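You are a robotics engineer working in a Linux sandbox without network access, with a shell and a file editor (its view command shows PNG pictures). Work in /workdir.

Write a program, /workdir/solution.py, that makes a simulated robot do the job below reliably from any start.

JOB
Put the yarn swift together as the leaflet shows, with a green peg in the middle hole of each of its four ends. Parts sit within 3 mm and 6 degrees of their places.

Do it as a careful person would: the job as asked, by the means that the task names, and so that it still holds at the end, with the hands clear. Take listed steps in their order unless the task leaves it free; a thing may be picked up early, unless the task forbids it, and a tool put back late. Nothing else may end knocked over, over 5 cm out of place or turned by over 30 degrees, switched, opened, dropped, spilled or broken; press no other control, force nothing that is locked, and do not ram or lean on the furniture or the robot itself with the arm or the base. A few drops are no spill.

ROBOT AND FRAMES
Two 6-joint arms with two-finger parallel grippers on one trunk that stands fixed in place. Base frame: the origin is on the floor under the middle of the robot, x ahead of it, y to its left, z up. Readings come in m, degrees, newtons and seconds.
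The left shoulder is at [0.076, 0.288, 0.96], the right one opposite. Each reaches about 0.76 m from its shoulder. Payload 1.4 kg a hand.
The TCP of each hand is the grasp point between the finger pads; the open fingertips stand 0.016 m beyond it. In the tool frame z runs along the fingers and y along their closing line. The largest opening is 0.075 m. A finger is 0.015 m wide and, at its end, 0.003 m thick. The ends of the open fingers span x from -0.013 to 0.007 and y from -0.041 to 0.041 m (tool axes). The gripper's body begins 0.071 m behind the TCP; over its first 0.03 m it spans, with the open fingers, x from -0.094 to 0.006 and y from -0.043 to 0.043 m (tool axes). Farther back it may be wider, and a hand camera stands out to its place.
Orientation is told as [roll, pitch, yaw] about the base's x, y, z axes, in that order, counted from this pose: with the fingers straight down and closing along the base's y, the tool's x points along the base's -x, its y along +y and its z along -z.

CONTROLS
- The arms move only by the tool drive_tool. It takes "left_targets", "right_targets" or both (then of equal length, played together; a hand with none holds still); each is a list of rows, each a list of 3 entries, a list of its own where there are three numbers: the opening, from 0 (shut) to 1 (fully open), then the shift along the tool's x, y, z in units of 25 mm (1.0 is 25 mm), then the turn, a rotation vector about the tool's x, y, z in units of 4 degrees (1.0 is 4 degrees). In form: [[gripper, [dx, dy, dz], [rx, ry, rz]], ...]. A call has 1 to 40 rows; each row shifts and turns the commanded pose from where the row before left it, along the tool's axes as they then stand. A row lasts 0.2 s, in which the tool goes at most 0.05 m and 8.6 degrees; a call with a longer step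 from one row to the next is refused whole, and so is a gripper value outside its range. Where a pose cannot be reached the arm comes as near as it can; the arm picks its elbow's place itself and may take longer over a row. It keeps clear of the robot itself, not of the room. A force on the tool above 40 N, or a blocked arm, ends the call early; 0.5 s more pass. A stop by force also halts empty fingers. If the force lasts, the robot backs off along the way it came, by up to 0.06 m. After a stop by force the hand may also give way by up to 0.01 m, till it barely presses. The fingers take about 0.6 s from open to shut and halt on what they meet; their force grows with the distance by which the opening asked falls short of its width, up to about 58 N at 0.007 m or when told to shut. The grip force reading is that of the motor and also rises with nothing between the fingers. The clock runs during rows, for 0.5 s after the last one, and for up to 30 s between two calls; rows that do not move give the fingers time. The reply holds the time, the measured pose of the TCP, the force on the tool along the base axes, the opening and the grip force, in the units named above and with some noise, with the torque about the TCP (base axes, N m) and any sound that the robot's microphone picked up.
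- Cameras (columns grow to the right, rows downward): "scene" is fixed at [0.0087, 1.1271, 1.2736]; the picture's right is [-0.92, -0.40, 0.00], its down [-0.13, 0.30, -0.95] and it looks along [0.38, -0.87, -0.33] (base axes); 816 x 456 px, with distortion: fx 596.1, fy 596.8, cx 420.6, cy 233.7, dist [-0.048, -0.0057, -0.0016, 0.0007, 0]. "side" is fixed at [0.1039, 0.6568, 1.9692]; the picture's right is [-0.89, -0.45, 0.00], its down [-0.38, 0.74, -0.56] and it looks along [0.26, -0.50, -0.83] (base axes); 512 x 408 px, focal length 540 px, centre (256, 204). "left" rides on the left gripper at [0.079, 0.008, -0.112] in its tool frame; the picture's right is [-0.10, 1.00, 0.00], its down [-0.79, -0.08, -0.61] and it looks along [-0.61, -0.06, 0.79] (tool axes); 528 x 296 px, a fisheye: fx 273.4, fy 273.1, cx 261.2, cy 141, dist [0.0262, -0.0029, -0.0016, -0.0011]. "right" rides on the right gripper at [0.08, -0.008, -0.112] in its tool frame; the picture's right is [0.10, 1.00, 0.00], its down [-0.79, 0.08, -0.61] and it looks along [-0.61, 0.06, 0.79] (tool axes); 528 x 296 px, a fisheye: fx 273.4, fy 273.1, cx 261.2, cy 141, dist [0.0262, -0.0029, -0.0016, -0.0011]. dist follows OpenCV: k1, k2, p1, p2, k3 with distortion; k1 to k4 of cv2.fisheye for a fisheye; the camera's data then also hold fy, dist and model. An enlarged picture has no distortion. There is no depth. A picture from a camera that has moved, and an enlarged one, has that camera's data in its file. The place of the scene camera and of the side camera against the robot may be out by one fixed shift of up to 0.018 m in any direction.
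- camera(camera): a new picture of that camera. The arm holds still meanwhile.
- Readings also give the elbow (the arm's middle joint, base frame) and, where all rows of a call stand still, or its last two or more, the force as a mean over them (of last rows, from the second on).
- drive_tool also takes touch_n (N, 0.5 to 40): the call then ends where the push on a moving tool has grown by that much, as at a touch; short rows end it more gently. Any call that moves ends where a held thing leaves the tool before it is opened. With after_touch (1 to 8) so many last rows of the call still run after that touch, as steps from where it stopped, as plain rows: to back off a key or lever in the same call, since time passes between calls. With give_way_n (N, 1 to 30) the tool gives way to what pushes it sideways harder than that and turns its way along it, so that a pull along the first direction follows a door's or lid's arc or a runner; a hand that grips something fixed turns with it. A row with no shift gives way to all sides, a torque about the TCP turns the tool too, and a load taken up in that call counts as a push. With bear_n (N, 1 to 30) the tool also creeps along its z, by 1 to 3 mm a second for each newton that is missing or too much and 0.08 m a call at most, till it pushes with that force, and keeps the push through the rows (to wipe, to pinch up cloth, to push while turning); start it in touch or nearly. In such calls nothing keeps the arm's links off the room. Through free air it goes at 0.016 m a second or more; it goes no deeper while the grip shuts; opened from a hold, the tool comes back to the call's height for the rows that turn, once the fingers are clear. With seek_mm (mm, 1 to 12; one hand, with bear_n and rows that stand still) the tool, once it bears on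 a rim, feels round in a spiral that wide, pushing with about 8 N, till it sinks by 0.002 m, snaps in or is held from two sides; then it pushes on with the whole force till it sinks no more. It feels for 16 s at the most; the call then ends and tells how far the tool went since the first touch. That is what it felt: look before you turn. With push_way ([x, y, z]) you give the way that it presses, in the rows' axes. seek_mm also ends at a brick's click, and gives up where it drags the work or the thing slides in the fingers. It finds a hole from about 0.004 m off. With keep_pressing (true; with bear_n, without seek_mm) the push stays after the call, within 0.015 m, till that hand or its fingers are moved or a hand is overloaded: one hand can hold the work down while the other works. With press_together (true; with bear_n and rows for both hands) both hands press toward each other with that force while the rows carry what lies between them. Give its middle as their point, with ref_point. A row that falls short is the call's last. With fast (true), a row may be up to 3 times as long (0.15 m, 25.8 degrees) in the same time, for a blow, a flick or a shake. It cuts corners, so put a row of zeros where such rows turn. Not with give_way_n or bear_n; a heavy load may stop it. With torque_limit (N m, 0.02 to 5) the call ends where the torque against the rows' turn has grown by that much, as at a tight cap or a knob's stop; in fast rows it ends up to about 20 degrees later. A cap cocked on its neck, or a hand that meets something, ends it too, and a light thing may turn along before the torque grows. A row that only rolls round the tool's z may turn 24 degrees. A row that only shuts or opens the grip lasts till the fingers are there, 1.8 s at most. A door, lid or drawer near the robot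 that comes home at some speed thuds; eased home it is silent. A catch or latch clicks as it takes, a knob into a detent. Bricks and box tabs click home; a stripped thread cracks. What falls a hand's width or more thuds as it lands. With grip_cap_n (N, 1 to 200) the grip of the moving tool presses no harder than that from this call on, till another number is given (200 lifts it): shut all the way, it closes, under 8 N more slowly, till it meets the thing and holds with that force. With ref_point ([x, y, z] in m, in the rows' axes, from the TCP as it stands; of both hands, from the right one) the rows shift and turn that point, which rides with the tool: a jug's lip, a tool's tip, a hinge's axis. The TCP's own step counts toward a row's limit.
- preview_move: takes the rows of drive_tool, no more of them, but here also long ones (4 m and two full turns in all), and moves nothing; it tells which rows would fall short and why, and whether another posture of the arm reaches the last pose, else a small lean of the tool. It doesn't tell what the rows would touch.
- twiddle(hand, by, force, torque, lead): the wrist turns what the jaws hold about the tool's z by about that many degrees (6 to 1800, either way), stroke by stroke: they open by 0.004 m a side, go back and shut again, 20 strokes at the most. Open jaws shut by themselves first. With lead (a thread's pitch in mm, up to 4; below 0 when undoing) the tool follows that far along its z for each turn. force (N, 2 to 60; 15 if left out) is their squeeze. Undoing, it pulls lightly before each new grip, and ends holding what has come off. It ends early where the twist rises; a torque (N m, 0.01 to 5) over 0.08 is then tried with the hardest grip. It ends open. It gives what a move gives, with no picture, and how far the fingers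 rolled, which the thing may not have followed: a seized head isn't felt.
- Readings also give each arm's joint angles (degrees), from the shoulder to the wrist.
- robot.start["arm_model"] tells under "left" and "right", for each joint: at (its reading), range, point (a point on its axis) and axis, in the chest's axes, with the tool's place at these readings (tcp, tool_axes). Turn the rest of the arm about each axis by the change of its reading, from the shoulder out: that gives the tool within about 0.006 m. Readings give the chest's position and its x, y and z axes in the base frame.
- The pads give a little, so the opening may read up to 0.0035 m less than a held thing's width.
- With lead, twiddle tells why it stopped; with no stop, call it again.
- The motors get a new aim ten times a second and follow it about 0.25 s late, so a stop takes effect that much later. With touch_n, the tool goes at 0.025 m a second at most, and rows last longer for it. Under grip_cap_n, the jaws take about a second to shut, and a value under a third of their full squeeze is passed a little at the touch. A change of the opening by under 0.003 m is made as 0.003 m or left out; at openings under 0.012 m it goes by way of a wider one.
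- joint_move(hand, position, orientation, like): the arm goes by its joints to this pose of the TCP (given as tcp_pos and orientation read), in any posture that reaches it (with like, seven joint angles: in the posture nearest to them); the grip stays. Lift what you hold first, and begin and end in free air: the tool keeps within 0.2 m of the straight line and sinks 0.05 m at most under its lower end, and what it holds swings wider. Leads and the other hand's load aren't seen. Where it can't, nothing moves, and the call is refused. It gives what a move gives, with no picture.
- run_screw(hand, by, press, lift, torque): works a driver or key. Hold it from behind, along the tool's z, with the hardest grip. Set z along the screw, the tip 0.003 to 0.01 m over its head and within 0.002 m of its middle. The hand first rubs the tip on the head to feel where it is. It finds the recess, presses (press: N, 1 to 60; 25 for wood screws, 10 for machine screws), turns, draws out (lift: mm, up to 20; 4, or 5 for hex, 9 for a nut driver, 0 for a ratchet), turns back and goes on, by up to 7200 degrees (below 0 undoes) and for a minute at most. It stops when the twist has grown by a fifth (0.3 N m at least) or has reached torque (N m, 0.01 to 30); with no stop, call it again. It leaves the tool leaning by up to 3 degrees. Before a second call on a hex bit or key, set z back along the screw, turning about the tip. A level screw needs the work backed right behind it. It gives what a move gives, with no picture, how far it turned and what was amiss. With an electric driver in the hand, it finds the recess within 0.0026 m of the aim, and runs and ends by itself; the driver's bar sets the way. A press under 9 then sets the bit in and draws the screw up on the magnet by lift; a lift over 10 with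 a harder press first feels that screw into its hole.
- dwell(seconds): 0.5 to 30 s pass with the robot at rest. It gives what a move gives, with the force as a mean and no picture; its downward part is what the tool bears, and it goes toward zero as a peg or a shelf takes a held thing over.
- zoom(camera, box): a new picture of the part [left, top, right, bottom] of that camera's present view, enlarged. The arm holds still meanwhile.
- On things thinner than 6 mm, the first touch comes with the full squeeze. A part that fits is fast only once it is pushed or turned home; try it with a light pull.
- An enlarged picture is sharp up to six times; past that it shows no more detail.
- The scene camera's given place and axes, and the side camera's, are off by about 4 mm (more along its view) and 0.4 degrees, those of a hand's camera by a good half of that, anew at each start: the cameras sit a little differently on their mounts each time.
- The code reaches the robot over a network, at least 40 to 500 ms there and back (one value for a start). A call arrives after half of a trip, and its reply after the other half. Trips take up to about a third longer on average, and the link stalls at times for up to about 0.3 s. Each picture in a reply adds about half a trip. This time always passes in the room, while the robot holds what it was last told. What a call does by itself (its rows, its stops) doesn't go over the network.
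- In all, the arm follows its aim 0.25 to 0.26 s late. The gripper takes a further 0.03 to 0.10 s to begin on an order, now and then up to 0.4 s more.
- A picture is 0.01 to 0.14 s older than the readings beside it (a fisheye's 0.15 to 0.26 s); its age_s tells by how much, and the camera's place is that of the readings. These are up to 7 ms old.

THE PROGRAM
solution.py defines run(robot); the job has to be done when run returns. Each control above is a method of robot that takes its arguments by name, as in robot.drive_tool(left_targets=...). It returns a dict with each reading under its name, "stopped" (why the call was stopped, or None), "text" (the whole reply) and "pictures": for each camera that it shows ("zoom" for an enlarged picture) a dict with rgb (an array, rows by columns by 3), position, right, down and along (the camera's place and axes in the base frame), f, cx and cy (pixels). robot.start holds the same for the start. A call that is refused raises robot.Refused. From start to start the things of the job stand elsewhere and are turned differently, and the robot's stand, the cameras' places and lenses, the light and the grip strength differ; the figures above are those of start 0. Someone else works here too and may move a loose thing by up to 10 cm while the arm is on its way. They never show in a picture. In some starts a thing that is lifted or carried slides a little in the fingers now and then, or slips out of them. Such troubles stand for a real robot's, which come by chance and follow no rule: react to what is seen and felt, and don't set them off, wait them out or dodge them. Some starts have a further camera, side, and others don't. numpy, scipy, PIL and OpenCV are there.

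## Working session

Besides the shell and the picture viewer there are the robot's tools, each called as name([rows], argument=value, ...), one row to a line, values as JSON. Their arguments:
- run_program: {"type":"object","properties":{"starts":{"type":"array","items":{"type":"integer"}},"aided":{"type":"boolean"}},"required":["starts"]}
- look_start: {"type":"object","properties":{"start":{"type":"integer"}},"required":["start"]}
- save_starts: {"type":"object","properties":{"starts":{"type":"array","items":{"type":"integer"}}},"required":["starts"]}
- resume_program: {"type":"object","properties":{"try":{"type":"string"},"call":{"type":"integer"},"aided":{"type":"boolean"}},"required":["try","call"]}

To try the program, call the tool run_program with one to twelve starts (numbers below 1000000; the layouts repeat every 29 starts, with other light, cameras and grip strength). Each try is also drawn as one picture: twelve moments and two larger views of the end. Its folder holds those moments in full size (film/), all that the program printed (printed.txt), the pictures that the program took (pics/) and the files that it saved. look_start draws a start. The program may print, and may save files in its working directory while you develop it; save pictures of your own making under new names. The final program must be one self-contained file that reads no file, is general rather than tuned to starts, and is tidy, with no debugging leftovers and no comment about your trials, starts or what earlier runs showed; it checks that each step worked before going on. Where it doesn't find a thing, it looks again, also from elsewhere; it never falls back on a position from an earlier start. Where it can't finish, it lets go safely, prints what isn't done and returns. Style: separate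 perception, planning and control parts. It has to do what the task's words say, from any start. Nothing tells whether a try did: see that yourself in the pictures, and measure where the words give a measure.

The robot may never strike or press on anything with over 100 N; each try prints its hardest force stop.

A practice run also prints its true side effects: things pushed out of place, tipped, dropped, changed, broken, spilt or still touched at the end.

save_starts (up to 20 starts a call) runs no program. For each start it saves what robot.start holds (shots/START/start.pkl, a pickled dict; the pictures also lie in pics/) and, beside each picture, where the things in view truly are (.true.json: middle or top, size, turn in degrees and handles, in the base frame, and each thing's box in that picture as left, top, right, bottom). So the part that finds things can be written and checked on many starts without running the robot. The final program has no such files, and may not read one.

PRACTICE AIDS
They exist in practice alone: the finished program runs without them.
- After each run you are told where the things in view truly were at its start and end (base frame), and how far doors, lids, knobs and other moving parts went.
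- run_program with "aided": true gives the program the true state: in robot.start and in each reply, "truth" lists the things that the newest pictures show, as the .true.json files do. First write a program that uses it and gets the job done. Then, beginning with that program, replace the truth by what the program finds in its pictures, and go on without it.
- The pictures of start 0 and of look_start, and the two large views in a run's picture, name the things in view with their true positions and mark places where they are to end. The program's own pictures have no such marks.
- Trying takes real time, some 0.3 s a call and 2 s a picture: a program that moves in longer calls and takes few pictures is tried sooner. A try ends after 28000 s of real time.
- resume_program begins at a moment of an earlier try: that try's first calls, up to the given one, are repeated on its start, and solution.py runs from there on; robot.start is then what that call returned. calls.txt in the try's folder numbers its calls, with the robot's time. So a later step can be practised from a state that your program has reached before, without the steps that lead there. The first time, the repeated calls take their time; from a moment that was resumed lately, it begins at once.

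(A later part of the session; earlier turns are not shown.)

```bash
cd /workdir; cat src/e_job.py
```

```text
SURVEY_POINTS = [(0.47, 0.3), (0.5, 0.08), (0.64, 0.3), (0.38, 0.26), (0.62, 0.05), (0.7, 0.4), (0.38, 0.0)]


class Unfinished(Exception):
    """The job cannot be taken any further."""


@dataclass
class Load:
    """What the working hand holds."""
    name: str
    plan: Transfer
    pose: np.ndarray    # in the tool frame
    origin: np.ndarray  # the tool's pose when it took the part


class Workplace:
    """The two hands, what they know of the table, and their ways of moving and looking about."""

    def __init__(self, robot):
        self.hands = {side: Hand(robot, side) for side in SIDES}
        self.arms = [hand.arm for hand in self.hands.values()]
        self.scene = Scene()
        self.reckoning = Reckoning(self.arms, self.scene)
        self.hand = None    # the hand at work; the other one waits aside
        self.load = None
        self.lost = {}      # where things were last known to be before they went missing

    def travel(self, goal):
        hand, load, points = self.hand, self.load, np.zeros((0, 3))
        if load:
            points = carry(load.pose, self.scene.things[load.name].shape.edges["point"][::3])
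        hand.move(*plan_route(hand.arm, hand.pose, goal, hand.opening, points, self.scene.obstacles(load and load.name)))

    def park(self):
        if self.hand:
            self.travel(level(0.24, 0.34 * SIDES[self.hand.side], TABLE + 0.28) @ pointing(10))
        self.hand = None

    def use(self, side):
        if self.hand is not self.hands[side]:
            self.park()
            self.hand = self.hands[side]
        return self.hand

    def look(self, view=WIDE_VIEW, unsure=(), missing=(), swift_lost=False):
        """Takes a picture, updates the scene and the arms' models; returns the names seen."""
        scene, hand, load = self.scene, self.hand, self.load
        picture = hand.picture(self.reckoning, view)
        if load:
            shape = scene.things[load.name].shape
            doubt = spread((0.4, 1), 0.5, (0.7, 1.5), 0.7 if shape.boxes else 0.01)
            scene.things[load.name] = Item(shape, picture.tool @ load.pose, doubt, True, inverse(load.pose)[:3, 3])
        sighting = Sighting(picture, scene)
        if swift_lost:
            sighting.find_swift()
        new = [name for name in missing if sighting.discover(name)]
        scene.things.update(sighting.items)
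        guesses = {name: scene.expected(name) for name, item in scene.things.items() if name in new or item.held
                   or name not in BOARDS and picture.remoteness(item.place) < max(0.55, 1.2 * item.remoteness)}
        for name in unsure:
            guess = scene.expected(name)
            guesses[name] = replace(guess, spread=spread(3, 3, 3, 3 if guess.shape.boxes else 0.01))
        for name in [*new, *unsure]:
            if name not in scene.built:
                self.reckoning.forget(name)
        sighting.confirm(guesses, unsure)
        self.reckoning.learn(hand.arm, hand.read, sighting.picture.tool, sighting.items, guesses)
        motion = hand.pose @ inverse(sighting.picture.tool)
        scene.update({name: item.moved(motion) for name, item in sighting.items.items()}, unsure)
        if load and load.name in sighting.items:
            load.pose = inverse(hand.pose) @ scene.things[load.name].pose
        return set(sighting.items)

    def missing(self):
        return [name for name in SHAPES if name not in self.scene.things]

    def survey(self, least=0):
        """Looks the table over with both hands until every thing is found."""
        views = itertools.product((0, 35, -35), SURVEY_POINTS, ("right", "left"))
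        for count, (swing, (x, y), side) in enumerate(views):
            if count >= least and not self.missing():
                return
            hand = self.use(side)
            self.travel(overview(hand.arm, (x, y * SIDES[side]), swing))
            self.look(missing=self.missing())
        raise Unfinished("could not find the " + ", ".join(self.missing()))

    def lose(self, name, place):
        self.scene.built.pop(name, None)
        self.scene.things.pop(name)
        self.lost[name] = place

    def search(self, name):
        """Looks for a thing that is no longer where it was: nearby first, then all over."""
        for swing in (0, 40, -40):
            self.travel(overview(self.hand.arm, self.lost[name], swing, distance=0.4))
            if name in self.look(missing=[name]):
                return
        self.survey()

    def views_of_swift(self, unsure=()):
        """Looks at the swift from side after side, even if it was shifted or its arms have spun; yields the names seen."""
        scene = self.scene
        wanted = [name for name in (*FEET, *ARMS) if name in scene.built and name not in unsure]
        for swing in (0, 35, -35, 65, -65):
            self.travel(overview(self.hand.arm, scene.swift[:3, 3], swing))
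            for swift_lost in (False, True):
                before = scene.swift, scene.spin
                seen = self.look(unsure=unsure, swift_lost=swift_lost)
                if wanted[-1] in seen and len(seen & set(wanted)) >= min(2, len(wanted)):
                    yield seen
                    break
                scene.swift, scene.spin = before
                scene.arrange(scene.built)

    def search_swift(self):
        if not any(self.views_of_swift()):
            raise Unfinished("could not find the swift")


# ======================================================================================
# The job
# ======================================================================================

@dataclass(eq=False)
class Step:
    """A part and where it belongs."""
    name: str
    place: np.ndarray   # the part's final pose, in the frame of its host
    host: str           # the part that it goes into; None for the swift's axis or the table
    gate: float         # its height over that place where it meets the pin or the hole


@dataclass
class Misfit:
    """How a part stands to its seat."""
    height: float
    miss: np.ndarray    # of its leading end from the seat's axis, along the room's x and y
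    lean: float
    twist: float

    @classmethod
    def of(cls, item, seat):
        local = inverse(seat) @ item.pose
        end = carry(local, (0, 0, -TENON_LENGTH * (item.shape is PEG))) * (1, 1, 0)
        return cls(local[2, 3], (seat[:3, :3] @ end)[:2], lean_of(local),
                   abs(wrap(yaw_of(local), 180)) if item.shape.boxes else 0.0)


class Builder(Workplace):
    """Takes the parts one by one and fits them."""

    def seat(self, step):
        """The part's place on its host as that was last seen."""
        return (self.scene.things[step.host].pose if step.host else self.scene.swift) @ step.place

    @staticmethod
    def hosts(step):
        """The parts that show where the seat is."""
        return {step.host} if step.host else set(FEET)

    def level_seat(self, step, turned=0.0):
        """The part's place with the swift at rest, and its arms turned on by this much."""
        swift = self.scene.swift
        rest = self.scene.place_of(step.host) if step.host else swift
        return swift @ turn("z", turned) @ inverse(swift) @ rest @ step.place

    def seats(self, step):
        """Where the hand has to bring the part: a peg also turns the arms back square."""
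        return [self.level_seat(step, turned) for turned in (0.0, -self.scene.spin)[:1 + (step.name in PEGS)]]

    def tool_at(self, seat, height):
        """The tool pose that holds the load this high over the seat."""
        return seat @ turn("z", self.load.plan.seat_spin) @ shift(z=height) @ inverse(self.load.pose)

    # ---- taking and letting go

    def reach_for(self, name, plan):
        """Brings the open fingers round the part, looking before every step."""
        hand, grip, things = self.use(plan.side), plan.grip, self.scene.things
        things[name] = replace(things[name], pose=things[name].pose @ turn("z", plan.spin))
        clear = grip.depth + 0.012
        hand.set_opening(grip.opening)
        self.travel(raised(things[name].pose @ grip.tool, clear + 0.04))
        for count in range(14):
            if name not in self.look():
                hand.move(raised(hand.pose, clear))
                self.lose(name, things[name].place)
                raise Mishap(f"the {name} is not where it was")
            grasp = things[name].pose @ grip.tool
            off = (hand.pose - grasp)[:3, 3]
            aside, angle = np.hypot(*off[:2]), apart(hand.pose, grasp)[1]
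            if np.linalg.norm(off) < 0.0018 + 0.0001 * count and angle < 2:
                return
            if aside > 0.015 and off[2] < clear - 0.005:
                hand.nudge(raised(hand.pose, clear - off[2]))
            lined_up = off[2] < clear + 0.01 and aside < 0.0045 and angle < 4
            hand.nudge(raised(grasp, 0.0 if lined_up else clear))
        raise Mishap(f"the hand did not get to the {name}")

    def take(self, name, plan, lift):
        self.reach_for(name, plan)
        hand, things = self.hand, self.scene.things
        load = Load(name, plan, inverse(hand.pose) @ things[name].pose, hand.pose)
        hand.set_opening(0.0)
        if abs(hand.opening - plan.grip.width) > 0.005:
            hand.set_opening(plan.grip.opening)
            raise Mishap(f"the fingers did not close on the {name}")
        self.load = load
        if things[name].shape is SEATED_PEG:
            things[name] = replace(things[name], shape=PEG)
        if lift:
            hand.move(raised(hand.pose, 0.04), pace=0.008)
        self.watch_load()
        offset = carry(load.pose, plan.grip.tool[:3, 3])[1]
        hand.recentre(offset)
        load.pose = shift(y=-offset) @ load.pose

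    def holds(self):
        return self.hand.opening > self.load.plan.grip.width - 0.008

    def watch_load(self, view=WIDE_VIEW):
        """Looks at the held part and what is around it; returns the names seen."""
        seen = self.holds() and (self.look(view) or set())
        if not seen or self.load.name not in seen:
            raise Mishap(f"the {self.load.name} has slipped")
        return seen

    def let_go(self):
        hand, name, grip, things = self.hand, self.load.name, self.load.plan.grip, self.scene.things
        shape = things[name].shape
        things[name] = Item(SEATED_PEG if shape is PEG else shape, hand.pose @ self.load.pose)
        self.load = None
        hand.set_opening(grip.opening)
        hand.move(raised(hand.pose, grip.depth + 0.04), pace=0.012)

    # ---- fitting

    def measure(self, step, close=True):
        """The held part's misfit, from one picture that shows both the part and its seat."""
        view = WIDE_VIEW
        if close and step.name in PEGS:
            around = carry(self.seat(step), corners((-0.04, -0.04, 0), (0.04, 0.04, 0)))
            view = self.hand.view_of(np.r_[around, carry(self.hand.pose @ self.load.pose, [(0, 0, PEG_LENGTH + 0.005)])])
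        for view in (view, WIDE_VIEW):
            if self.watch_load(view) & self.hosts(step):
                return Misfit.of(self.scene.things[step.name], self.seat(step))
        raise SwiftLost("the swift is not where it was")

    def approach(self, step):
        """Brings the held part near its seat, to where the camera has a free view of the pin or hole."""
        load, scene = self.load, self.scene
        shape = scene.things[step.name].shape
        load.plan.seat_spin = best_spin(self.hand.arm, self.seats(step), load.plan.grip, grips_for(shape)[1],
                                        scene.besides(step.name))[1]
        if step.name in PEGS:
            self.travel(self.tool_at(self.level_seat(step), step.gate + PEG_LENGTH + 0.015))
            return self.measure(step, close=False)
        poses = [self.tool_at(self.seat(step), step.gate + 0.025) @ shift(y=aside)
                 for aside in ((0.04, -0.04) if step.gate else (0.0,))]
        self.travel(max(poses, key=lambda pose: min(self.hand.arm.margin(pose), 1000 * nearest_gap(
            carry(pose @ load.pose, shape.edges["point"]), scene.besides(step.name, *BOARDS, *scene.built)))))
        return self.measure(step)

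    def hover(self, step, aim, misfit):
        """Brings the held part to rest just over its gate, with its leading end at the aim."""
        for count in range(20):
            height = misfit.height - step.gate
            off = np.linalg.norm(misfit.miss - aim)
            if 0.0015 < height < 0.007 and off < 0.0006 + 0.0001 * count and max(misfit.lean, misfit.twist) < 1.5:
                return
            goal = max(0.0045, 0.25 * height, min(0.012, 0.5 * off))
            self.hand.nudge(shift(*aim) @ self.tool_at(self.level_seat(step), step.gate + goal), pace=0.013)
            misfit = self.measure(step)
        raise Mishap(f"the hand did not come to rest over the {step.name}'s place")

    def dive(self, step, aim):
        """Lowers the hovering part and coaxes it down the bevel; returns how it stands then."""
        push, goal, touching, stalled, last = aim, -0.004, False, 0, np.inf
        for _ in range(8):
            self.hand.nudge(shift(*push) @ self.tool_at(self.seat(step), step.gate + goal), pace=0.015, touching=touching)
            if stalled:
                self.hand.stir(0.001 + 0.0015 * stalled)
            misfit = self.measure(step)
            height, off = misfit.height - step.gate, misfit.miss - aim
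            touching, on_flat = height < 0.0012, height > -0.0005
            stalled, last = (stalled + 1) * (touching and height > last - 0.0003), height
            if height < -0.0055 or on_flat and (stalled or np.linalg.norm(off) > 0.002) or stalled > 2:
                break
            push, goal = (push - off, height - 0.005) if touching else (aim, -0.004)
        return misfit

    def thread(self, step, misfit):
        """Gets the held part started on the pin or in its hole."""
        aim = np.zeros(2)
        for _ in range(10):
            self.hover(step, aim, misfit)
            misfit = self.dive(step, aim)
            height, off = misfit.height - step.gate, np.linalg.norm(misfit.miss)
            if height < -0.0055:
                return
            if -0.0005 < height < 0.0012:   # on the flat, so it is farther off than the bevel is wide
                aim = 0.7 * aim - 0.6 * unit(misfit.miss) * max(0.0, PIN_BEVEL + 0.0005 - off)
            self.hand.nudge(raised(self.hand.pose, 0.009 - min(height, 0.0)), touching=height < 0.0012)
            misfit = self.measure(step)
        raise Unfinished(f"the {step.name} would not go in")

    def sink(self, step):
        """Lowers the held part the rest of the way along the pin and presses it home."""
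        height = Misfit.of(self.scene.things[step.name], self.seat(step)).height
        for _ in range(8):
            self.hand.nudge(self.tool_at(self.seat(step), max(height - 0.022, -0.003)), touching=True)
            if height < 0.019:
                self.hand.press(self.seat(step)[:3, 3], 3.5)
            height = self.measure(step).height
            if height < 0.002:
                return

    def ease_in(self, step):
        """Lowers a peg home and turns the arms square with it, ending without weight on them."""
        force = 3.0
        for _ in range(24):
            height = self.measure(step).height
            above = Misfit.of(self.scene.things[step.name], self.level_seat(step)).height
            if height < 0.0015 and above > -0.0008 and abs(self.scene.spin) < 1.5:
                return
            if height > 0.0015 and above < height - 0.002:      # it sticks, and the arm gives way
                self.hand.press(self.seat(step)[:3, 3], force)
                force = min(1.5 * force, 15.0)
            turned = -np.clip(self.scene.spin, -8, 8) * (height < 0.004)
            self.hand.nudge(self.tool_at(self.level_seat(step, turned), max(0.0004, 0.3 * above - 0.001)), pace=0.005)

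    def set_down(self, seat):
        """Sets the held part on the table."""
        self.travel(self.tool_at(seat, 0.03))
        for _ in range(6):
            self.watch_load()
            height = self.scene.things[self.load.name].place[2] - seat[2, 3]
            if height < 0.0015:
                return
            self.hand.nudge(self.tool_at(seat, 0.004 if height > 0.015 else -0.003))

    def deliver(self, step):
        """Fits the held part, lets go of it and checks that it sits."""
        scene, name = self.scene, step.name
        if not step.gate:
            self.set_down(self.seat(step))
        else:
            if not self.is_started(step):
                self.thread(step, self.approach(step))
            (self.ease_in if name in PEGS else self.sink)(step)
        self.let_go()
        if not step.gate:
            if name not in self.look(unsure=[name]):
                self.lose(name, scene.things[name].place)
            return
        scene.built[name] = scene.built.get(step.host, np.eye(4)) @ step.place
        self.inspect([step])

    def is_started(self, step):
        """Whether the part is on the pin or in its hole."""
        misfit = Misfit.of(self.scene.things[step.name], self.seat(step))
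        return misfit.height < step.gate - 0.004 and misfit.height > -0.004 and np.linalg.norm(misfit.miss) < 0.005

    def sits(self, step):
        misfit = Misfit.of(self.scene.things[step.name], self.seat(step))
        if not step.gate:
            return abs(misfit.height) < 0.004 and np.linalg.norm(misfit.miss) < 0.01 and misfit.lean < 3
        return abs(misfit.height) < 0.0025 and np.linalg.norm(misfit.miss) < 0.003 and misfit.lean < 4.5

    def inspect(self, steps):
        """Looks at parts that should be in place, and strikes off those that are not."""
        scene, names, astray = self.scene, [step.name for step in steps], {}

        def unproven(steps, seen):
            shown = [step for step in steps if step.name in seen and seen & self.hosts(step) - {step.name}]
            astray.update({step.name: scene.things[step.name] for step in shown})
            return [step for step in steps if step not in shown or not self.sits(step)]

        steps = unproven(steps, self.look(unsure=names))
        if steps:
            self.hand.wait(3.0)
            for seen in itertools.islice(self.views_of_swift(unsure=names), 3):
                steps = unproven(steps, seen)
                if not steps:
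                    break
        for step in steps:
            self.lose(step.name, scene.things[step.name].place)
            if step.name in astray:
                scene.things[step.name] = astray[step.name]

    def recover(self):
        """After a mishap: notes a part that has left the fingers, and gets the hand clear."""
        hand, load = self.hand, self.load
        if load and not self.holds():
            self.load = None
            self.lose(load.name, (hand.pose @ load.pose)[:3, 3])
            hand.set_opening(load.plan.grip.opening)
        hand.move(raised(hand.pose, max(0.0, TABLE + 0.16 - hand.pose[2, 3])), pace=0.012)

    def perform(self, step):
        """Goes on with a part from however things stand, until it is in its place."""
        name, scene, swift_lost = step.name, self.scene, False
        for _ in range(10):
            try:
                if swift_lost:
                    self.search_swift()
                    swift_lost = False
                if not self.load:
                    if name in self.missing():
                        self.search(name)
                    if name in scene.built or not step.gate and self.sits(step):
                        return
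                    plan = plan_transfer(self.arms, scene.things[name], self.seats(step), scene.besides(name))
                    if plan is None:
                        raise Unfinished(f"the {name} is out of reach")
                    self.take(name, plan, lift=not self.is_started(step))
                self.deliver(step)
            except Mishap as mishap:
                print(f"Trying again: {mishap}.")
                swift_lost |= isinstance(mishap, SwiftLost)
                self.recover()
        raise Unfinished(f"the {name} does not sit in its place")

    # ---- the leaflet's steps

    def peg_steps(self):
        """The pegs, nearest first, each with a hole, farthest from their board first."""
        scene, things = self.scene, self.scene.things
        rack = np.mean([things[name].place for name in PEGS], axis=0)
        holes = [(arm, shift(way * PEG_HOLE, 0, BAR_HEIGHT / 2)) for arm in ARMS for way in (-1, 1)]
        holes.sort(key=lambda hole: -np.linalg.norm((scene.place_of(hole[0]) @ hole[1])[:3, 3] - rack))
        pegs = sorted(PEGS, key=lambda name: np.linalg.norm(things[name].place - scene.swift[:3, 3]))
        return [Step(name, hole, arm, TENON_LENGTH) for name, (arm, hole) in zip(pegs, holes)]

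    def set_base(self):
        scene = self.scene
        scene.swift = plan_site(self.arms, scene)
        self.perform(Step("base", np.eye(4), None, 0.0))
        base = scene.things["base"]
        scene.swift = level(*base.place[:2], TABLE + BAR_HEIGHT / 2, yaw_of(base.pose))
        scene.built["base"] = np.eye(4)

    def build(self):
        scene = self.scene
        if not scene.built:
            for side in SIDES:
                self.use(side)
            self.survey(least=4)
            self.set_base()
        self.perform(Step("cross foot", turn("z", 90), None, PIN_TOP))
        self.perform(Step("disc", shift(z=DISC_SEAT), None, PIN_TOP - BAR_HEIGHT / 2))
        self.perform(Step("lower arm", shift(z=ARM_SEAT), None, PIN_TOP - ARM_SEAT + BAR_HEIGHT / 2))
        self.perform(Step("upper arm", turn("z", 90), "lower arm", PIN_TOP - ARM_SEAT))
        steps = self.steps = getattr(self, "steps", None) or self.peg_steps()
        for _ in range(6):
            for step in steps:
                self.perform(step)
            self.travel(overview(self.hand.arm, scene.swift[:3, 3]))
            self.inspect(steps)
            if abs(scene.spin) > 3:
                scene.built.pop(steps[-1].name, None)
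            if all(name in scene.built for name in PEGS):
                return
        raise Unfinished("the pegs do not stay in their places")

    def withdraw(self):
        """Puts back whatever the hand still holds, and parks it."""
        if self.load:
            self.travel(raised(self.load.origin, 0.03))
            self.hand.nudge(self.load.origin)
            self.let_go()
        self.park()


def run(robot):
    builder = Builder(robot)
    try:
        builder.build()
        print("The yarn swift is together.")
    except (Unfinished, Mishap, robot.Refused) as reason:
        print(f"Not finished: {reason}.")
    try:
        builder.withdraw()
    except (Mishap, robot.Refused) as reason:
        print(f"The hands are not parked: {reason}.")
```

```bash
cd /workdir; cat src/c_planning.py; cat dev/z_debug.py
```

```text
# ======================================================================================
# Planning
# ======================================================================================

SIDES = {"left": 1, "right": -1}
PEG_HOLE = HOLE_OFFSETS[1]
DISC_SEAT = (BAR_HEIGHT + DISC_HEIGHT) / 2
ARM_SEAT = BAR_HEIGHT + DISC_HEIGHT
SHIFTING_COST = 15.0    # what it takes to be worth moving the base before building on it


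@dataclass
class Grip:
    """A way to hold a part."""
    tool: np.ndarray    # the tool's pose in the part's frame
    width: float
    opening: float      # of the fingers on the way to the part and away from it
    depth: float        # how far the fingertips reach down past the part's top
    cost: float


@dataclass
class Transfer:
    """How one hand takes a part, turned by spin about its axis, and sets it down again."""
    side: str
    grip: Grip
    spin: float
    seat_spin: float
    cost: float


def grip_at(x, tip_height, tilt):
    """The tool pose whose lowest fingertip corner is at this height."""
    drop = 0.016 * np.cos(np.radians(tilt)) + 0.005 * np.sin(np.radians(tilt))
    return shift(x, 0, tip_height + drop) @ pointing(tilt)


def grips_for(shape):
    """The grips that suit a part, and the turns about its axis that leave it the same."""
    if shape is DISC:
        return [Grip(grip_at(-0.012 * np.sin(np.radians(tilt)) - 0.002, -0.0035, tilt), 2 * DISC_RADIUS, 0.066,
                     0.01, (tilt / 12)**2) for tilt in (5, 15, 25, 35, 42)], range(0, 360, 15)
    if shape.colour == GREEN:
        return [Grip(grip_at(0.0, PEG_LENGTH - depth, tilt), 2 * PEG_RADIUS, 0.04, depth,
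                     ((tilt - 15) / 10)**2 + 100 * (0.05 - depth))
                for tilt in (10, 20, 28, 35, 42) for depth in (0.05, 0.03)], range(0, 360, 15)
    return [Grip(grip_at(-offset, -0.0045, tilt), BAR_WIDTH, 0.052, 0.014,
                 ((tilt - 15) / 9)**2 + 700 * (offset - 0.048))
            for tilt in (5, 15, 25, 35) for offset in (0.048, 0.065)], (0, 180)


def nearest_gap(points, things):
    return min([item.shape.distance(carry(inverse(item.pose), points)).min() for item in things], default=1.0)


def reach_cost(margin):
    return np.where(margin > 2, np.maximum(38 - margin, 0)**2 / 30, np.inf)


def crowding_cost(tool, opening, things):
    fingers, body = (carry(tool, points) for points in gripper_points(opening))
    raised_things = [item for item in things if item.shape is not BOARD]
    gap = min(nearest_gap(fingers, raised_things), nearest_gap(body, things) - 0.005,
              body[:, 2].min() - TABLE - 0.005)
    return 2000 * max(0.0, 0.012 - gap) if gap > 0 else 100 - 5000 * gap


def best_spin(arm, poses, grip, spins, things):
    """The cheapest way to have the tool at a part in the first pose, and go on to the others: cost and spin."""
    tools = np.array([[pose @ turn("z", spin) @ grip.tool for spin in spins] for pose in poses])
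    costs = reach_cost(np.minimum(arm.margin(tools), arm.margin(raised(tools, 0.05))).min(axis=0))
    costs = costs + 0.02 * abs(arm.read_joints(tools[0])[0][:, 5])
    best = (np.inf, 0.0)
    for k in np.argsort(costs):
        if costs[k] < best[0]:
            best = min(best, (costs[k] + crowding_cost(tools[0, k], grip.opening, things), spins[k]))
    return best


def plan_transfer(arms, item, seats, things):
    """The easiest way for one hand to bring the item to the first seat and on to the others, or None."""
    grips, spins = grips_for(item.shape)
    plans = []
    for arm, grip in itertools.product(arms, grips):
        (take, spin), (put, seat_spin) = (best_spin(arm, poses, grip, spins, things) for poses in ([item.pose], seats))
        plans.append(Transfer(arm.side, grip, spin, seat_spin, take + put + grip.cost))
    best = min(plans, key=lambda plan: plan.cost)
    return best if np.isfinite(best.cost) else None


def footprint(half_length, step=0.02):
    """Points around a bar that lies along x."""
    xs = np.linspace(-half_length, half_length, round(2 * half_length / step) + 1)
    return np.array([(x, y, 0) for x in xs for y in (-BAR_WIDTH / 2, BAR_WIDTH / 2)])


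def site_costs(sites, bar_arm, peg_arm, boards, loose):
    """What it would cost to build the swift with its base at each of these poses."""
    def cheapest(arm, seats, shape, spins):
        costs = [reach_cost(arm.margin(raised(seats @ turn("z", spin) @ grip.tool, 0.04))) + grip.cost
                 for grip in grips_for(shape)[0] for spin in spins]
        return np.min(costs, axis=0)

    costs = sum(2 * cheapest(bar_arm, sites @ level(0, 0, ARM_SEAT, yaw), FOOT, (0, 180)) for yaw in (0, 90))
    for yaw in range(0, 360, 90):
        holes = (sites @ turn("z", yaw) @ shift(PEG_HOLE, 0, ARM_SEAT + BAR_HEIGHT / 2))[:, :3, 3]
        away = holes - ARM_ROOT[peg_arm.side]
        seats = np.tile(np.eye(4), (len(sites), 1, 1))
        seats[:, :3, 3] = holes
        seats[:, :3, :3] = Rotation.from_rotvec(np.outer(np.arctan2(away[:, 1], away[:, 0]), UP)).as_matrix()
        costs = costs + cheapest(peg_arm, seats, PEG, (0,))
    bar = footprint(FOOT_LENGTH / 2)
    cross = np.r_[bar, carry(turn("z", 90), bar)]
    feet = (cross @ sites[:, :3, :3].transpose(0, 2, 1) + sites[:, None, :3, 3]).reshape(-1, 3)
    gaps = [np.ones(len(feet))]
    for item in boards + loose:
        feet[:, 2] = item.place[2] - 0.002 * (item.shape is BOARD)
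        gaps.append(item.shape.distance(carry(inverse(item.pose), feet)) - 0.02 * (item.shape is DISC))
    gap = np.min(gaps, axis=0).reshape(len(sites), -1).min(axis=1)
    return costs + np.where(gap > 0.012, 1000 * np.maximum(0.03 - gap, 0), np.inf)


def plan_site(arms, scene):
    """Where to build: the base's own pose, or a pose between the boards that suits both arms."""
    base, boards = scene.things["base"], scene.boards()
    loose = scene.besides("base", *BOARDS)
    bar_arm, peg_arm = sorted(arms, key=lambda arm: -SIDES[arm.side] * scene.things["cross foot"].place[1])
    rim = np.concatenate([carry(board.pose, board.shape.edges["point"]) for board in boards])
    table = cv2.convexHull(rim[:, :2].astype(np.float32))
    sites = np.array([level(x, y, TABLE + BAR_HEIGHT / 2, yaw)
                      for x in np.arange(0.3, 0.66, 0.015) for y in np.arange(-0.27, 0.28, 0.015)
                      if cv2.pointPolygonTest(table, (x, y), True) > 0.115 for yaw in range(0, 180, 15)])
    costs = site_costs(np.r_[base.pose[None], sites], bar_arm, peg_arm, boards, loose)
    best = (costs[0], None)
    for k in np.argsort(costs[1:])[:40]:
        if costs[k + 1] + SHIFTING_COST < best[0]:
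            transfer = plan_transfer(arms, base, [sites[k]], scene.besides("base"))
            if transfer:
                best = min(best, (costs[k + 1] + SHIFTING_COST + 0.2 * transfer.cost, k), key=lambda pair: pair[0])
    return base.pose if best[1] is None else sites[best[1]]


def overview(arm, point, swing=0.0, distance=0.45):
    """A tool pose from which the hand's camera has the surroundings of the point in clear view."""
    away = np.subtract(point[:2], ARM_ROOT[arm.side][:2])
    yaw = np.degrees(np.arctan2(away[1], away[0])) + swing
    poses = np.array([level(*point[:2], TABLE + 0.04, yaw) @ pointing(tilt) @ turn("y", -13) @ shift(z=-distance)
                      @ turn("y", 13) @ shift(-0.079, 0, 0.112) for tilt in (10, 0, 20, -10, 30, 40, 50)])
    return poses[np.argmax(np.minimum(arm.margin(poses), 15))]


def blend(side, start, end, shares):
    """Poses on the straight line between two, turning as the joints would."""
    first, last = joints_of(side, np.array([start, end]))[0]
    poses = [forward(side, first + share * (last - first)) for share in shares]
    return [rigid(pose[:3, :3], start[:3, 3] + share * (end - start)[:3, 3]) for pose, share in zip(poses, shares)]


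def plan_route(arm, start, goal, opening, load, things):
    """Waypoints to the goal: straight if the way is free, else as little higher as needed."""
    points = np.concatenate([*gripper_points(opening), load])

    def gap(poses):
        return nearest_gap(np.concatenate([carry(pose, points) for pose in poses]), things)

    needed = min(0.018, 0.9 * gap([start]), 0.9 * gap([goal]))
    for lift in np.arange(0.0, 0.2, 0.02):
        height = min(start[2, 3], goal[2, 3]) + lift
        first, last = (raised(pose, max(0.0, height - pose[2, 3])) for pose in (start, goal))
        if gap(blend(arm.side, first, last, np.linspace(0, 1, 25))) >= needed:
            break
    return [first, last, goal]


# ---- development tracing (not part of the final program)
import pickle as _pickle, time as _time, traceback as _tb, io as _io, base64 as _b64, zlib as _zl
_LOG = open("trace.txt", "w")
_REC, _LOOKS = [], {}
_STATE = dict(call=0, t=0.0, last={})
def _p(*a): print(*a, file=_LOG, flush=True)
def _f(v, n=1): return "[" + " ".join(f"{x:.{n}f}" for x in np.ravel(v)) + "]"
def _d(a, b):
    e = untwist(inverse(a) @ b); return _f(e[:3] * 1000) + _f(np.degrees(e[3:]))
class _Robot:
    def __init__(self, robot): self._r, self.start, self.Refused = robot, robot.start, robot.Refused
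    def __getattr__(self, name):
        def call(**kw):
            r = getattr(self._r, name)(**kw)
            _STATE["call"] += 1; _STATE["t"] = r.get("time_s", _STATE["t"]); _STATE["last"] = r
            keep = {k: v for k, v in r.items() if k not in ("pictures", "text", "arm_model")}
            keep["pictures"] = {c: {k: v for k, v in p.items() if k != "rgb"} for c, p in (r.get("pictures") or {}).items()}
            _REC.append((name, kw, keep))
            for line in r.get("text", "").splitlines():
                if "sound" in line or "heard" in line or "stopped" in line or "short" in line: _p("   !!", _STATE["call"], line[:200])
            return r
        return call
def _dumps(obj):
    names = {id(v): k for k, v in globals().items() if isinstance(v, Shape) or isinstance(v, type) and v.__module__ == Shape.__module__}
    class P(_pickle.Pickler):
        def persistent_id(s, o): return "robot" if isinstance(o, _Robot) else names.get(id(o))
    f = _io.BytesIO(); P(f, 4).dump(obj); return _zl.compress(f.getvalue())
def _loads(blob, robot):
    class U(_pickle.Unpickler):
        def persistent_load(s, k): return robot if k == "robot" else globals()[k]
    return U(_io.BytesIO(_zl.decompress(blob))).load()
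def _wrap(cls, name, before=None, after=None):
    inner = getattr(cls, name)
    def outer(self, *a, **k):
        if before: before(self, *a, **k)
        out = inner(self, *a, **k)
        if after: after(self, out, *a, **k)
        return out
    setattr(cls, name, outer)
_SHORT = {"one board": "B1", "other board": "B2", "base": "ba", "cross foot": "ft", "lower arm": "lo", "upper arm": "up", "disc": "di",
          "first peg": "p1", "second peg": "p2", "third peg": "p3", "fourth peg": "p4"}
_TRUE = {"base": "swift base", "cross foot": "dark cross foot", "disc": "bearing disc", "lower arm": "swift arm", "upper arm": "swift arm"}
def _off(name, item):
    c = [t["centre"][:2] for t in _STATE["last"].get("truth") or [] if t["name"].endswith(_TRUE.get(name) or ("yarn peg" if "peg" in name else "board"))]
    return min((item.place[:2] - np.array(x) for x in c), key=np.linalg.norm) * 1000 if c else None
def _mis(self, step):
    m = Misfit.of(self.scene.things[step.name], self.seat(step))
    return f"h{1000 * m.height:.1f} m{_f(1000 * (turn('z', 180 - yaw_of(self.hand.pose))[:2, :2] @ m.miss))} l{m.lean:.1f} t{m.twist:.1f}"
def _looked(self, seen, *a, **k):
    th, step = self.scene.things, _STATE.get("step")
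    s = " ".join(f"{_SHORT.get(n, n)}{min(99, th[n].support * 100):.0f}" for n in th if n in seen)
    offs = [o for o in (_off(n, th[n]) for n in seen) if o is not None]
    if offs: s += " W" + _f(np.median(offs, axis=0), 0)
    if step and step.name in seen and self.scene.swift is not None:
        if self.load or k.get("unsure"): s += " " + _mis(self, step)
        if self.load and step.name in PEGS: s += f" above{1000 * Misfit.of(th[step.name], self.level_seat(step)).height:.1f}"
        if self.load and apart(self.load.pose, inverse(self.load.plan.grip.tool))[1] > 2.5: s += " hand" + _d(inverse(self.load.plan.grip.tool), self.load.pose)
        if not self.load and not k.get("unsure") and "plan" in _STATE: s += " grasp" + _d(th[step.name].pose, self.hand.pose @ inverse(_STATE["plan"].grip.tool))
    if "lower arm" in self.scene.built and abs(self.scene.spin) > 1: s += f" spin{self.scene.spin:.1f}"
    if k.get("swift_lost"): s += " SWIFT" + _f(self.scene.swift[:2, 3], 3) + f"y{yaw_of(self.scene.swift):.0f}"
    if k.get("missing"):
        s += "\n      " + " ".join(f"{_SHORT[n]}{_f(th[n].place, 3)}y{yaw_of(th[n].pose):.0f}l{lean_of(th[n].pose):.1f}" for n in k["missing"] if n in th)
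    _p(f"  #{_STATE['call']} {self.hand.side[0]} {s}")
def _looking(self, *a, **k): _LOOKS[_STATE["call"] + 1] = _dumps((self, a, k, _STATE.get("step")))
_wrap(Workplace, "look", before=_looking, after=_looked)
def _taking(self, name, plan, *a, **k):
    _STATE["plan"] = plan
    _p(f"TAKE {name} #{_STATE['call']} t={_STATE['t']} {plan.side} tilt {lean_of(plan.grip.tool):.0f} x{plan.grip.tool[0,3]*1000:.0f} spins {plan.spin} {plan.seat_spin} cost {plan.cost:.0f} at {_f(self.scene.things[name].place, 3)}")
_wrap(Builder, "take", before=_taking)
def _performing(self, step):
    _STATE.update(step=step); _STATE.pop("plan", None)
    if step.name not in self.scene.built:
        _LOOKS[-_STATE["call"]] = _dumps((self, (), {}, step))
        _p(f"STEP {step.name} #{_STATE['call']} seat {_f(self.seat(step)[:3,3],3)} yaw {yaw_of(self.seat(step)):.0f} errors", *[_f(a.errors[:6]) + _f(a.errors[9:12], 0) for a in self.arms])
_wrap(Builder, "perform", before=_performing)
for _n in ("search", "search_swift", "survey", "dive", "sink", "ease_in", "let_go", "recover", "lose"):
    _wrap(Builder, _n, before=lambda self, *a, _n=_n, **k: _p("   >", _n, *[_f(1000 * x) if isinstance(x, np.ndarray) else x for x in a if not isinstance(x, Step)]))
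_wrap(Hand, "stir", after=lambda self, out, r: _p(f"    stir {1000 * r:.1f}"))
_wrap(Hand, "press", after=lambda self, out, point, force: _p(f"    press {force:.0f}"))
_wrap(Hand, "nudge", after=lambda self, out, *a, **k: _p(f"     nudge err{_f((self.pose - a[-1])[:3, 3] * 1000)} lag{_f(self.lag[:3] * 1000)} F{_f(_STATE['last'][self.side + '_force'], 0)} w{self.opening*1000:.1f}"))
_wrap(Hand, "set_opening", after=lambda self, out, o: _p(f"     jaw {o*1000:.0f} -> {self.opening*1000:.1f}"))
def print(*a, _print=print, **k):
    _print(*a, **k)
    if "file" not in k: _p("SAID", *a)
_run, _RESUME = run, None
def run(robot):
    t0 = _time.time(); wrapped = _Robot(robot)
    if _RESUME:
        state = _loads(_b64.b64decode(_RESUME), wrapped)[0]
        Builder.__init__ = lambda self, robot: vars(self).update(vars(state))
    try: _run(wrapped)
    except Exception:
        _p(_tb.format_exc()); raise
    finally:
        _p(f"END real {_time.time() - t0:.0f}s cpu {_time.process_time():.0f}s calls {_STATE['call']}")
        _pickle.dump(dict(start=robot.start, calls=_REC, looks=_LOOKS), open("rec.pkl", "wb"))
```

```bash
cd /workdir; sed -n 1,380p src/b_perception.py
```

```text
# ======================================================================================
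# Perception
# ======================================================================================

GRIPPER_GREY = 0.25     # the fingers' brightness where the table's is 1
MAP_STEP = 0.002
MAP_X, MAP_Y = np.arange(0.15, 0.95, MAP_STEP), np.arange(-0.75, 0.75, MAP_STEP)


def ramp(values, zero, one):
    return np.clip((values - zero) / (one - zero), 0, 1)


def likeness(rgb, colour):
    """How much each white-balanced pixel looks like the colour class, from 0 to 1."""
    logs = np.log(np.maximum(rgb, 0) + 0.01)
    red, blue, light = logs[..., 0] - logs[..., 1], logs[..., 2] - logs[..., 1], rgb[..., 1]
    if colour == WOOD:
        return ramp(blue, -0.1, -0.25) * ramp(red, -0.1, 0.03) * ramp(red + 0.35 * blue, 0.2, 0.12) \
            * ramp(light, 0.2, 0.35)
    if colour == DARK:
        return ramp(red, 0.05, 0.18) * ramp(red + 0.35 * blue, 0.04, 0.11) * ramp(light, 0.8, 0.55)
    if colour == GREEN:
        return ramp(red, -0.15, -0.35) * ramp(blue, -0.03, -0.15)
    if colour == SLATE:
        return ramp(blue - red, -0.2, -0.05) * ramp(red, -0.35, -0.2) * ramp(light, 0.8, 0.6)
    grey = ramp(np.hypot(red, blue), 0.22, 0.12)
    return grey * ramp(light, 0.25, 0.5) if colour == WHITE else grey * ramp(light, 1.0, 0.5)


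def likenesses(rgb, colours):
    """The likeness of each column of pixels to its own colour class."""
    like = np.zeros(rgb.shape[:2])
    for colour in set(colours):
        like[:, colours == colour] = likeness(rgb[:, colours == colour], colour)
    return like


def whiteness(rgb):
    """Like the white class, but only where it is well lit."""
    return likeness(rgb, WHITE) * ramp(rgb[..., 1], 0.55, 0.9)


def camera_pose(shot):
    axes = np.array([shot["right"], shot["down"], shot["along"]]).T
    left, _, right = np.linalg.svd(axes)
    return rigid(left @ right, shot["position"])


class Picture:
    """An enlarged, distortion-free picture of a hand camera, placed in the room."""

    def __init__(self, shot, mount, tool, doubt, opening, gains=None):
        self.tool, self.pose, self.doubt = tool, tool @ mount, doubt
        self.focal, self.centre = shot["f"], np.array([shot["cx"], shot["cy"]]) - 0.5
        raw = cv2.GaussianBlur(shot["rgb"].astype(np.float32), (0, 0), 0.6)
        self.size = np.array(raw.shape[1::-1])
        gripper = np.zeros(raw.shape[:2], np.uint8)
        for hull in gripper_hulls(opening):
            outline = np.clip(self.project(carry(tool, hull))[0], -1e5, 1e5)
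            cv2.fillConvexPoly(gripper, cv2.convexHull(outline.round().astype(np.int32)), 1)
        self.gains = self._white_balance(raw, gripper) if gains is None else gains
        self.rgb = raw * self.gains
        margin = 2 * int(0.012 * self.focal) + 1
        self.clear = 1.0 - cv2.dilate(gripper, np.ones((margin, margin), np.uint8)).astype(np.float32)

    @staticmethod
    def _white_balance(raw, gripper):
        """Gains that make the grey fingers neutral and the brightest wide grey surface 1."""
        fingers = raw[cv2.erode(gripper, np.ones((25, 25), np.uint8)) > 0]
        fingers = fingers[fingers[:, 1] <= np.percentile(fingers[:, 1], 70)]
        gains = GRIPPER_GREY / np.median(fingers, axis=0)
        seen = (raw * gains)[(gripper == 0) & (whiteness(raw * gains) > 0.5)]
        if len(seen) > 0.1 * gripper.size:
            gains = gains / np.percentile(seen[:, 1], 70)
        return gains.astype(np.float32)

    @property
    def eye(self):
        return self.pose[:3, 3]

    def moved(self, motion):
        other = copy.copy(self)
        other.tool, other.pose = motion @ self.tool, motion @ self.pose
        return other

    def project(self, points):
        """Pixels and depths of points of the room."""
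        local = (points - self.eye) @ self.pose[:3, :3]
        depth = local[..., 2]
        return local[..., :2] / np.maximum(depth, 0.005)[..., None] * self.focal + self.centre, depth

    def remoteness(self, point):
        """How far a point seems to shift over the table for each radian that the camera errs."""
        sight = self.eye - point
        return sight @ sight / max(sight[2], 0.001)

    def sample(self, image, pixels):
        pixels = pixels.astype(np.float32)
        return cv2.remap(image, pixels[..., 0], pixels[..., 1], cv2.INTER_LINEAR)

    def shows(self, points, border=2.0):
        pixels, depth = self.project(points)
        inside = (depth > 0.02) & np.all((pixels > border) & (pixels < self.size - 1 - border), axis=-1)
        return inside & (self.sample(self.clear, pixels[None])[0] > 0.99)

    def from_above(self, image, height):
        """The image laid on the level plane at this height, and where the plane is in view."""
        x, y = np.meshgrid(MAP_X, MAP_Y, indexing="ij")
        pixels, depth = self.project(np.stack([x, y, np.full_like(x, height)], axis=-1))
        seen = (self.sample(self.clear, pixels) > 0.99) & (depth > 0.02)
        return self.sample(image.astype(np.float32), pixels), seen.astype(np.float32)


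@dataclass
class Item:
    """A part at a pose; spread tells how far it may be from there."""
    shape: Shape
    pose: np.ndarray
    spread: np.ndarray = field(default_factory=lambda: spread(5, 3, 2, 4))
    held: bool = False
    pivot: np.ndarray = field(default_factory=lambda: np.zeros(3))  # the point that it would turn about
    support: float = 0.0    # the share of its outline that the picture bears out
    merit: float = 0.0      # edge points borne out around its middle, less those that are not
    seen: int = 0           # outline points in view
    remoteness: float = 0.0     # of the view that it was seen in
    leaning: np.ndarray = None  # the further step, in its own axes, that the picture alone asks for
    doubt: np.ndarray = None    # the covariance of that step

    @property
    def place(self):
        return self.pose[:3, 3]

    @property
    def found(self):
        return self.seen >= 25 and self.support >= 0.55

    def moved(self, motion):
        return replace(self, pose=motion @ self.pose)


def visible_edges(picture, item, scene):
    """The item's edge samples that the picture should show, with a flag for outline edges."""
    eye = carry(inverse(item.pose), picture.eye)
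    edges = item.shape.outline(eye)
    sight = unit(eye - edges["point"])
    one, other = (edges["face"] * sight).sum(axis=1), (edges["other_face"] * sight).sum(axis=1)
    outline = (one * other < 0) & ~edges["hole"]
    keep = np.where(edges["hole"], one > 0.15, outline | (np.minimum(one, other) > 0.3))
    keep &= picture.shows(carry(item.pose, edges["point"]))
    edges, outline = edges[keep], outline[keep]
    lifted = edges["point"] + 0.0002 * (edges["face"] + edges["other_face"])
    lifted[edges["hole"]] += 0.002 * edges["face"][edges["hole"]]
    keep = np.ones(len(edges), bool)
    for body in scene:
        local = inverse(body.pose)
        keep &= ~body.shape.hides(carry(local @ item.pose, lifted), carry(local, picture.eye))
    return edges[keep], outline[keep]


def edge_frames(picture, pose, edges):
    """Each edge sample's pixel, its direction there, and the outward direction across it."""
    points, rotation = carry(pose, edges["point"]), pose[:3, :3]
    pixels = picture.project(points)[0]
    along = unit(picture.project(points + 1e-4 * edges["tangent"] @ rotation.T)[0] - pixels)
    outward = np.where(edges["hole"][:, None], edges["other_face"], edges["face"] + edges["other_face"])
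    lean = picture.project(points + 1e-4 * outward @ rotation.T)[0] - pixels
    across = along[:, ::-1] * (1, -1)
    return pixels, along, across * np.where((across * lean).sum(axis=1) < 0, -1, 1)[:, None]


def slide(picture, items, scene, reach=0.024):
    """How well the items' outlines show at best, and the motion over the table that brings them there."""
    samples = []
    for item in items:
        edges, outline = visible_edges(picture, item, scene)
        edges = edges[(outline | edges["hole"]) & (edges["colour"] == item.shape.colour)]
        samples.append((edges, carry(item.pose, edges["point"]), edge_frames(picture, item.pose, edges)[2]))
    edges, points, across = (np.concatenate(part) for part in zip(*samples))
    if len(edges) < 10:
        return 0.0, np.eye(4)
    edges, points, across = (part[::1 + len(part) // 120] for part in (edges, points, across))
    steps = np.arange(-reach, reach + 0.001, 0.002)
    shifts = np.array(list(itertools.product(steps, steps, [0.0])))
    best = (-1.0, None)
    for yaw in np.arange(-6, 6.1, 1.5) if items[0].shape.boxes else [0.0]:
        turned = swayed(items[0].place, np.radians([0, 0, 0, 0, 0, yaw]))
        pixels = picture.project(carry(turned, points) + shifts[:, None])[0]
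        inner, outer = (picture.sample(picture.rgb, pixels + way * across) for way in (-2.5, 2.5))
        lighter = inner.mean(axis=2) - outer.mean(axis=2)
        contrast = np.linalg.norm(inner - outer, axis=2) / (0.15 + np.minimum(inner, outer).mean(axis=2))
        kind = np.where(edges["hole"], lighter > 0, 1.3 - likenesses(outer, edges["colour"]))
        score = np.sqrt(np.minimum(contrast, 0.4)) * kind * likenesses(inner, edges["colour"])
        score = (score * picture.sample(picture.clear, pixels)).mean(axis=1)
        score *= 1 - 0.15 * np.linalg.norm(shifts, axis=1) / reach - 0.01 * abs(yaw)
        if score.max() > best[0]:
            best = score.max(), shift(*shifts[score.argmax()]) @ turned
    return best


@dataclass
class Match:
    """Edge samples of a part, each with the picture's edge that was found for it."""
    edges: np.ndarray
    outline: np.ndarray     # whether the sample is on the part's outline
    targets: np.ndarray     # pixels
    across: np.ndarray
    valid: np.ndarray
    likeness: np.ndarray    # of the pixels on the part's side
    contrast: np.ndarray


def match_edges(picture, pose, edges, outline, reach):
    """For each edge sample, the best fitting image edge within reach pixels across it."""
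    pixels, along, across = edge_frames(picture, pose, edges)
    steps = np.arange(-reach - 2, reach + 2.01, 0.5)
    track = pixels[:, None] + steps[:, None] * across[:, None]
    colours = sum(picture.sample(picture.rgb, track + side * along[:, None]) for side in (-1, 0, 1)) / 3
    clear = picture.sample(picture.clear, track) > 0.99
    like = likenesses(colours.swapaxes(0, 1), edges["colour"]).T
    slope = np.linalg.norm(colours[:, 2:] - colours[:, :-2], axis=2)[:, 2:-2]
    light = colours.mean(axis=2)
    inner, outer = like[:, :-8], like[:, 8:]
    darker = light[:, :-8] - light[:, 8:]
    kind = np.where(outline[:, None], 1.15 - outer, 0.3)
    kind = np.where(edges["hole"][:, None], darker > 0, kind) * (inner + 0.05)
    here = slope[:, 1:-1]
    contrast = here / (0.15 + np.minimum(light[:, :-8], light[:, 8:]))
    peak = (here >= slope[:, :-2]) & (here >= slope[:, 2:]) & (contrast > 0.035) & clear[:, 4:-4]
    score = peak * np.sqrt(contrast) * kind * np.exp(-(steps[4:-4] / reach)**2)
    best, rows = score.argmax(axis=1), np.arange(len(edges))
    before, at, after = (slope[rows, best + k] for k in range(3))
    offset = steps[best + 4] + 0.25 * (before - after) / np.minimum(before - 2 * at + after, -1e-9)
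    valid = (score[rows, best] > 0) & (abs(offset) < reach + 1)
    targets = pixels + np.where(valid, offset, 0)[:, None] * across
    return Match(edges, outline, targets, across, valid, inner[rows, best], contrast[rows, best])


def edge_equations(picture, points, match):
    """Pixel misses, and how they change as each point moves through the room."""
    (pixels, depth), targets, across = picture.project(points), match.targets, match.across
    slant = (pixels - picture.centre) / picture.focal
    gradient = np.c_[across, -(across * slant).sum(axis=1)] * (picture.focal / depth)[:, None]
    return ((pixels - targets) * across).sum(axis=1), gradient @ picture.pose[:3, :3].T


def lever(pose, points, gradient):
    return np.c_[gradient @ pose[:3, :3], np.cross(points - pose[:3, 3], gradient) @ pose[:3, :3]]


def shared_errors(match, points):
    """Ways in which many edge samples err alike, one to a column, each at its usual size in pixels.

    Blur and shadow shift whole edges, above all those on the table, and a peg's flats alter its girth.
    """
    edges = match.edges
    kinds = edges["kind"][:, None] == np.unique(edges["kind"])
    on_table = points[:, 2] < TABLE + 0.002
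    girth = (edges["colour"] == GREEN) & (abs(edges["tangent"][:, 2]) > 0.9)
    return np.c_[kinds * np.where(on_table, 0.6, 0.25)[:, None], 0.25 * match.outline, girth]


def fit(picture, items, others=()):
    """Moves the camera and the items, each within its doubt, until their edges match.

    Others only hide things. Returns the corrected picture and the moved items.
    """
    prior = block_diag(np.linalg.inv(picture.doubt), *[np.diag(item.spread**-2) for item in items])
    state = np.zeros(len(prior))

    def placed():
        sway = swayed(picture.tool[:3, 3], state[:6])
        return picture.moved(sway), [
            replace(item, pose=(sway if item.held else np.eye(4)) @ item.pose @ swayed(item.pivot, own),
                    support=0.0, seen=0)
            for item, own in zip(items, state[6:].reshape(-1, 6))]

    widest = np.array([np.clip(1.6 * item.spread[2 * item.held], 0.004 * (not item.held), 0.02) * picture.focal
                       / np.linalg.norm(item.place - picture.eye) for item in items]).clip(3, 40)
    for radii in np.round(np.vstack([widest, np.geomspace(widest, 2, 6), np.full(len(items), 2)])):
        view, current = placed()
        matches, evidence = {}, {}
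        for k, item in enumerate(current):
            edges, outline = visible_edges(view, item, current + list(others))
            if len(edges):
                matches[k] = match_edges(view, item.pose, edges, outline, radii[k])
        for _ in range(3):
            normal, pull = prior.copy(), -prior @ state
            for k, match in matches.items():
                points = carry(current[k].pose, match.edges["point"])
                miss, gradient = edge_equations(view, points, match)
                rows = np.c_[lever(shift(*view.tool[:3, 3]), points, gradient) * (0 if items[k].held else -1),
                             lever(current[k].pose @ shift(*items[k].pivot), points, gradient)]
                scale = max(0.5, radii[k] / 4)
                weight = match.valid / (1 + (miss / scale)**2)**1.5 / (4 * scale**2)
                shared = shared_errors(match, points)
                felt = shared.T * weight
                weighted = rows.T * weight - (felt @ rows).T @ np.linalg.solve(felt @ shared + np.eye(len(felt)), felt)
                columns = np.r_[:6, 6 * k + 6:6 * k + 12]
                normal[np.ix_(columns, columns)] += weighted @ rows
                pull[columns] -= weighted @ miss
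                evidence[k] = weighted[6:] @ rows[:, 6:], -weighted[6:] @ miss
            state = state + np.linalg.solve(normal, pull)
            view, current = placed()
    view.doubt = np.linalg.inv(normal)[:6, :6]
    for k, (information, pull) in evidence.items():
        current[k].doubt = np.linalg.inv(information + np.diag(spread(50, 50, 30, 30)**-2))
        current[k].leaning = current[k].doubt @ pull
        judge(view, current[k], matches[k])
    return view, current


def judge(picture, item, match):
    """Notes how well the picture bears the item out, by its weaker kind of edges."""
    edges = match.edges
    near = match.valid & (abs(edge_equations(picture, carry(item.pose, edges["point"]), match)[0]) < 1.2)
    coloured = match.likeness > 0.25
    good = near & (coloured | (match.contrast > 0.12) | (edges["colour"] == STEEL))
    telling = match.outline | edges["hole"]
    lengthwise = abs(edges["tangent"][:, np.subtract(*item.shape.bounds()).argmin()]) > 0.9999
    shares = [good[group].mean() for group in (telling & lengthwise, telling & ~lengthwise) if group.sum() >= 8]
    item.support = (0.7 * min(shares, default=0.0) + 0.3 * max(shares, default=0.0)) \
        * ramp((good & coloured).sum() / max(good.sum(), 1), 0.05, 0.3)
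    item.seen = int(telling.sum())
    item.remoteness = picture.remoteness(item.place)
    middle = abs(edges["point"][:, 0]) < 0.021
    item.merit = (good & middle).sum() - 2.0 * (telling & middle & ~good).sum()


def peaks(score, threshold, gap, count):
    """Map cells of the best scores, at least gap apart."""
    score, found = score.copy(), []
    while len(found) < count and score.max() > threshold:
        i, j = np.unravel_index(score.argmax(), score.shape)
        found.append((i, j))
        cv2.circle(score, (int(j), int(i)), int(gap / MAP_STEP), -1.0, -1)
    return found


def spot_slabs(picture, like, length, width, height, count=4):
    """Level poses at which a rectangle of this likeness and size may lie, best first."""
    like, seen = picture.from_above(like, height)
    evidence = cv2.resize((2 * like - 1) * seen, None, fx=0.5, fy=0.5, interpolation=cv2.INTER_AREA)
    rows, columns = evidence.shape
    side = int(np.hypot(rows, columns)) + 1
    inner = [int(size / MAP_STEP / 4) * 2 + 1 for size in (length, width)]
    outer = [inner[0] + 10, inner[1] + 6]
    best, best_yaw = np.full(evidence.shape, -1, np.float32), np.zeros(evidence.shape)
    for yaw in range(-90, 90, 3):
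        warp = cv2.getRotationMatrix2D((columns / 2, rows / 2), -yaw, 1)
        warp[:, 2] += (side / 2 - columns / 2, side / 2 - rows / 2)
        turned = cv2.warpAffine(evidence, warp, (side, side))
        core, whole = (cv2.boxFilter(turned, -1, tuple(size[::-1]), normalize=False) for size in (inner, outer))
        ring = np.prod(outer) - np.prod(inner)
        score = 0.6 * core / np.prod(inner) - 0.4 * (whole - core) / ring
        score = cv2.warpAffine(score, warp, (columns, rows), flags=cv2.INTER_LINEAR | cv2.WARP_INVERSE_MAP)
        best_yaw[score > best], best = yaw, np.maximum(score, best)
    best = cv2.resize(best, None, fx=2, fy=2, interpolation=cv2.INTER_CUBIC)
    return [level(MAP_X[i], MAP_Y[j], height, best_yaw[i // 2, j // 2])
            for i, j in peaks(best, 0.35, max(0.03, width), count)]


def spot_discs(picture, height, count=4):
    """Level poses at which a white ring with a dark hole may lie, best first."""
    light, seen = picture.from_above(np.log(picture.rgb[..., 1] + 0.05), height)
    white = picture.from_above(whiteness(picture.rgb), height)[0]
    radius = np.hypot(*np.mgrid[-18:19, -18:19]) * MAP_STEP

    def mean(image, near, far):
        kernel = ((radius >= near) & (radius <= far)).astype(np.float32)
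        return cv2.filter2D(image, -1, kernel / kernel.sum())

    face = mean(light, 0.009, 0.019)
    blotchy = np.sqrt(np.maximum(mean(light**2, 0.009, 0.019) - face**2, 0))
    score = np.minimum(face - mean(light, 0, 0.003), 0.5) + np.minimum(face - mean(light, 0.027, 0.034), 0.3)
    score = (score - 3 * blotchy) * (mean(white * seen, 0.009, 0.019) > 0.8) * seen
    return [level(MAP_X[i], MAP_Y[j], height) for i, j in peaks(score, 0.12, 0.03, count)]


def spot_pegs(picture, height, count=6):
```

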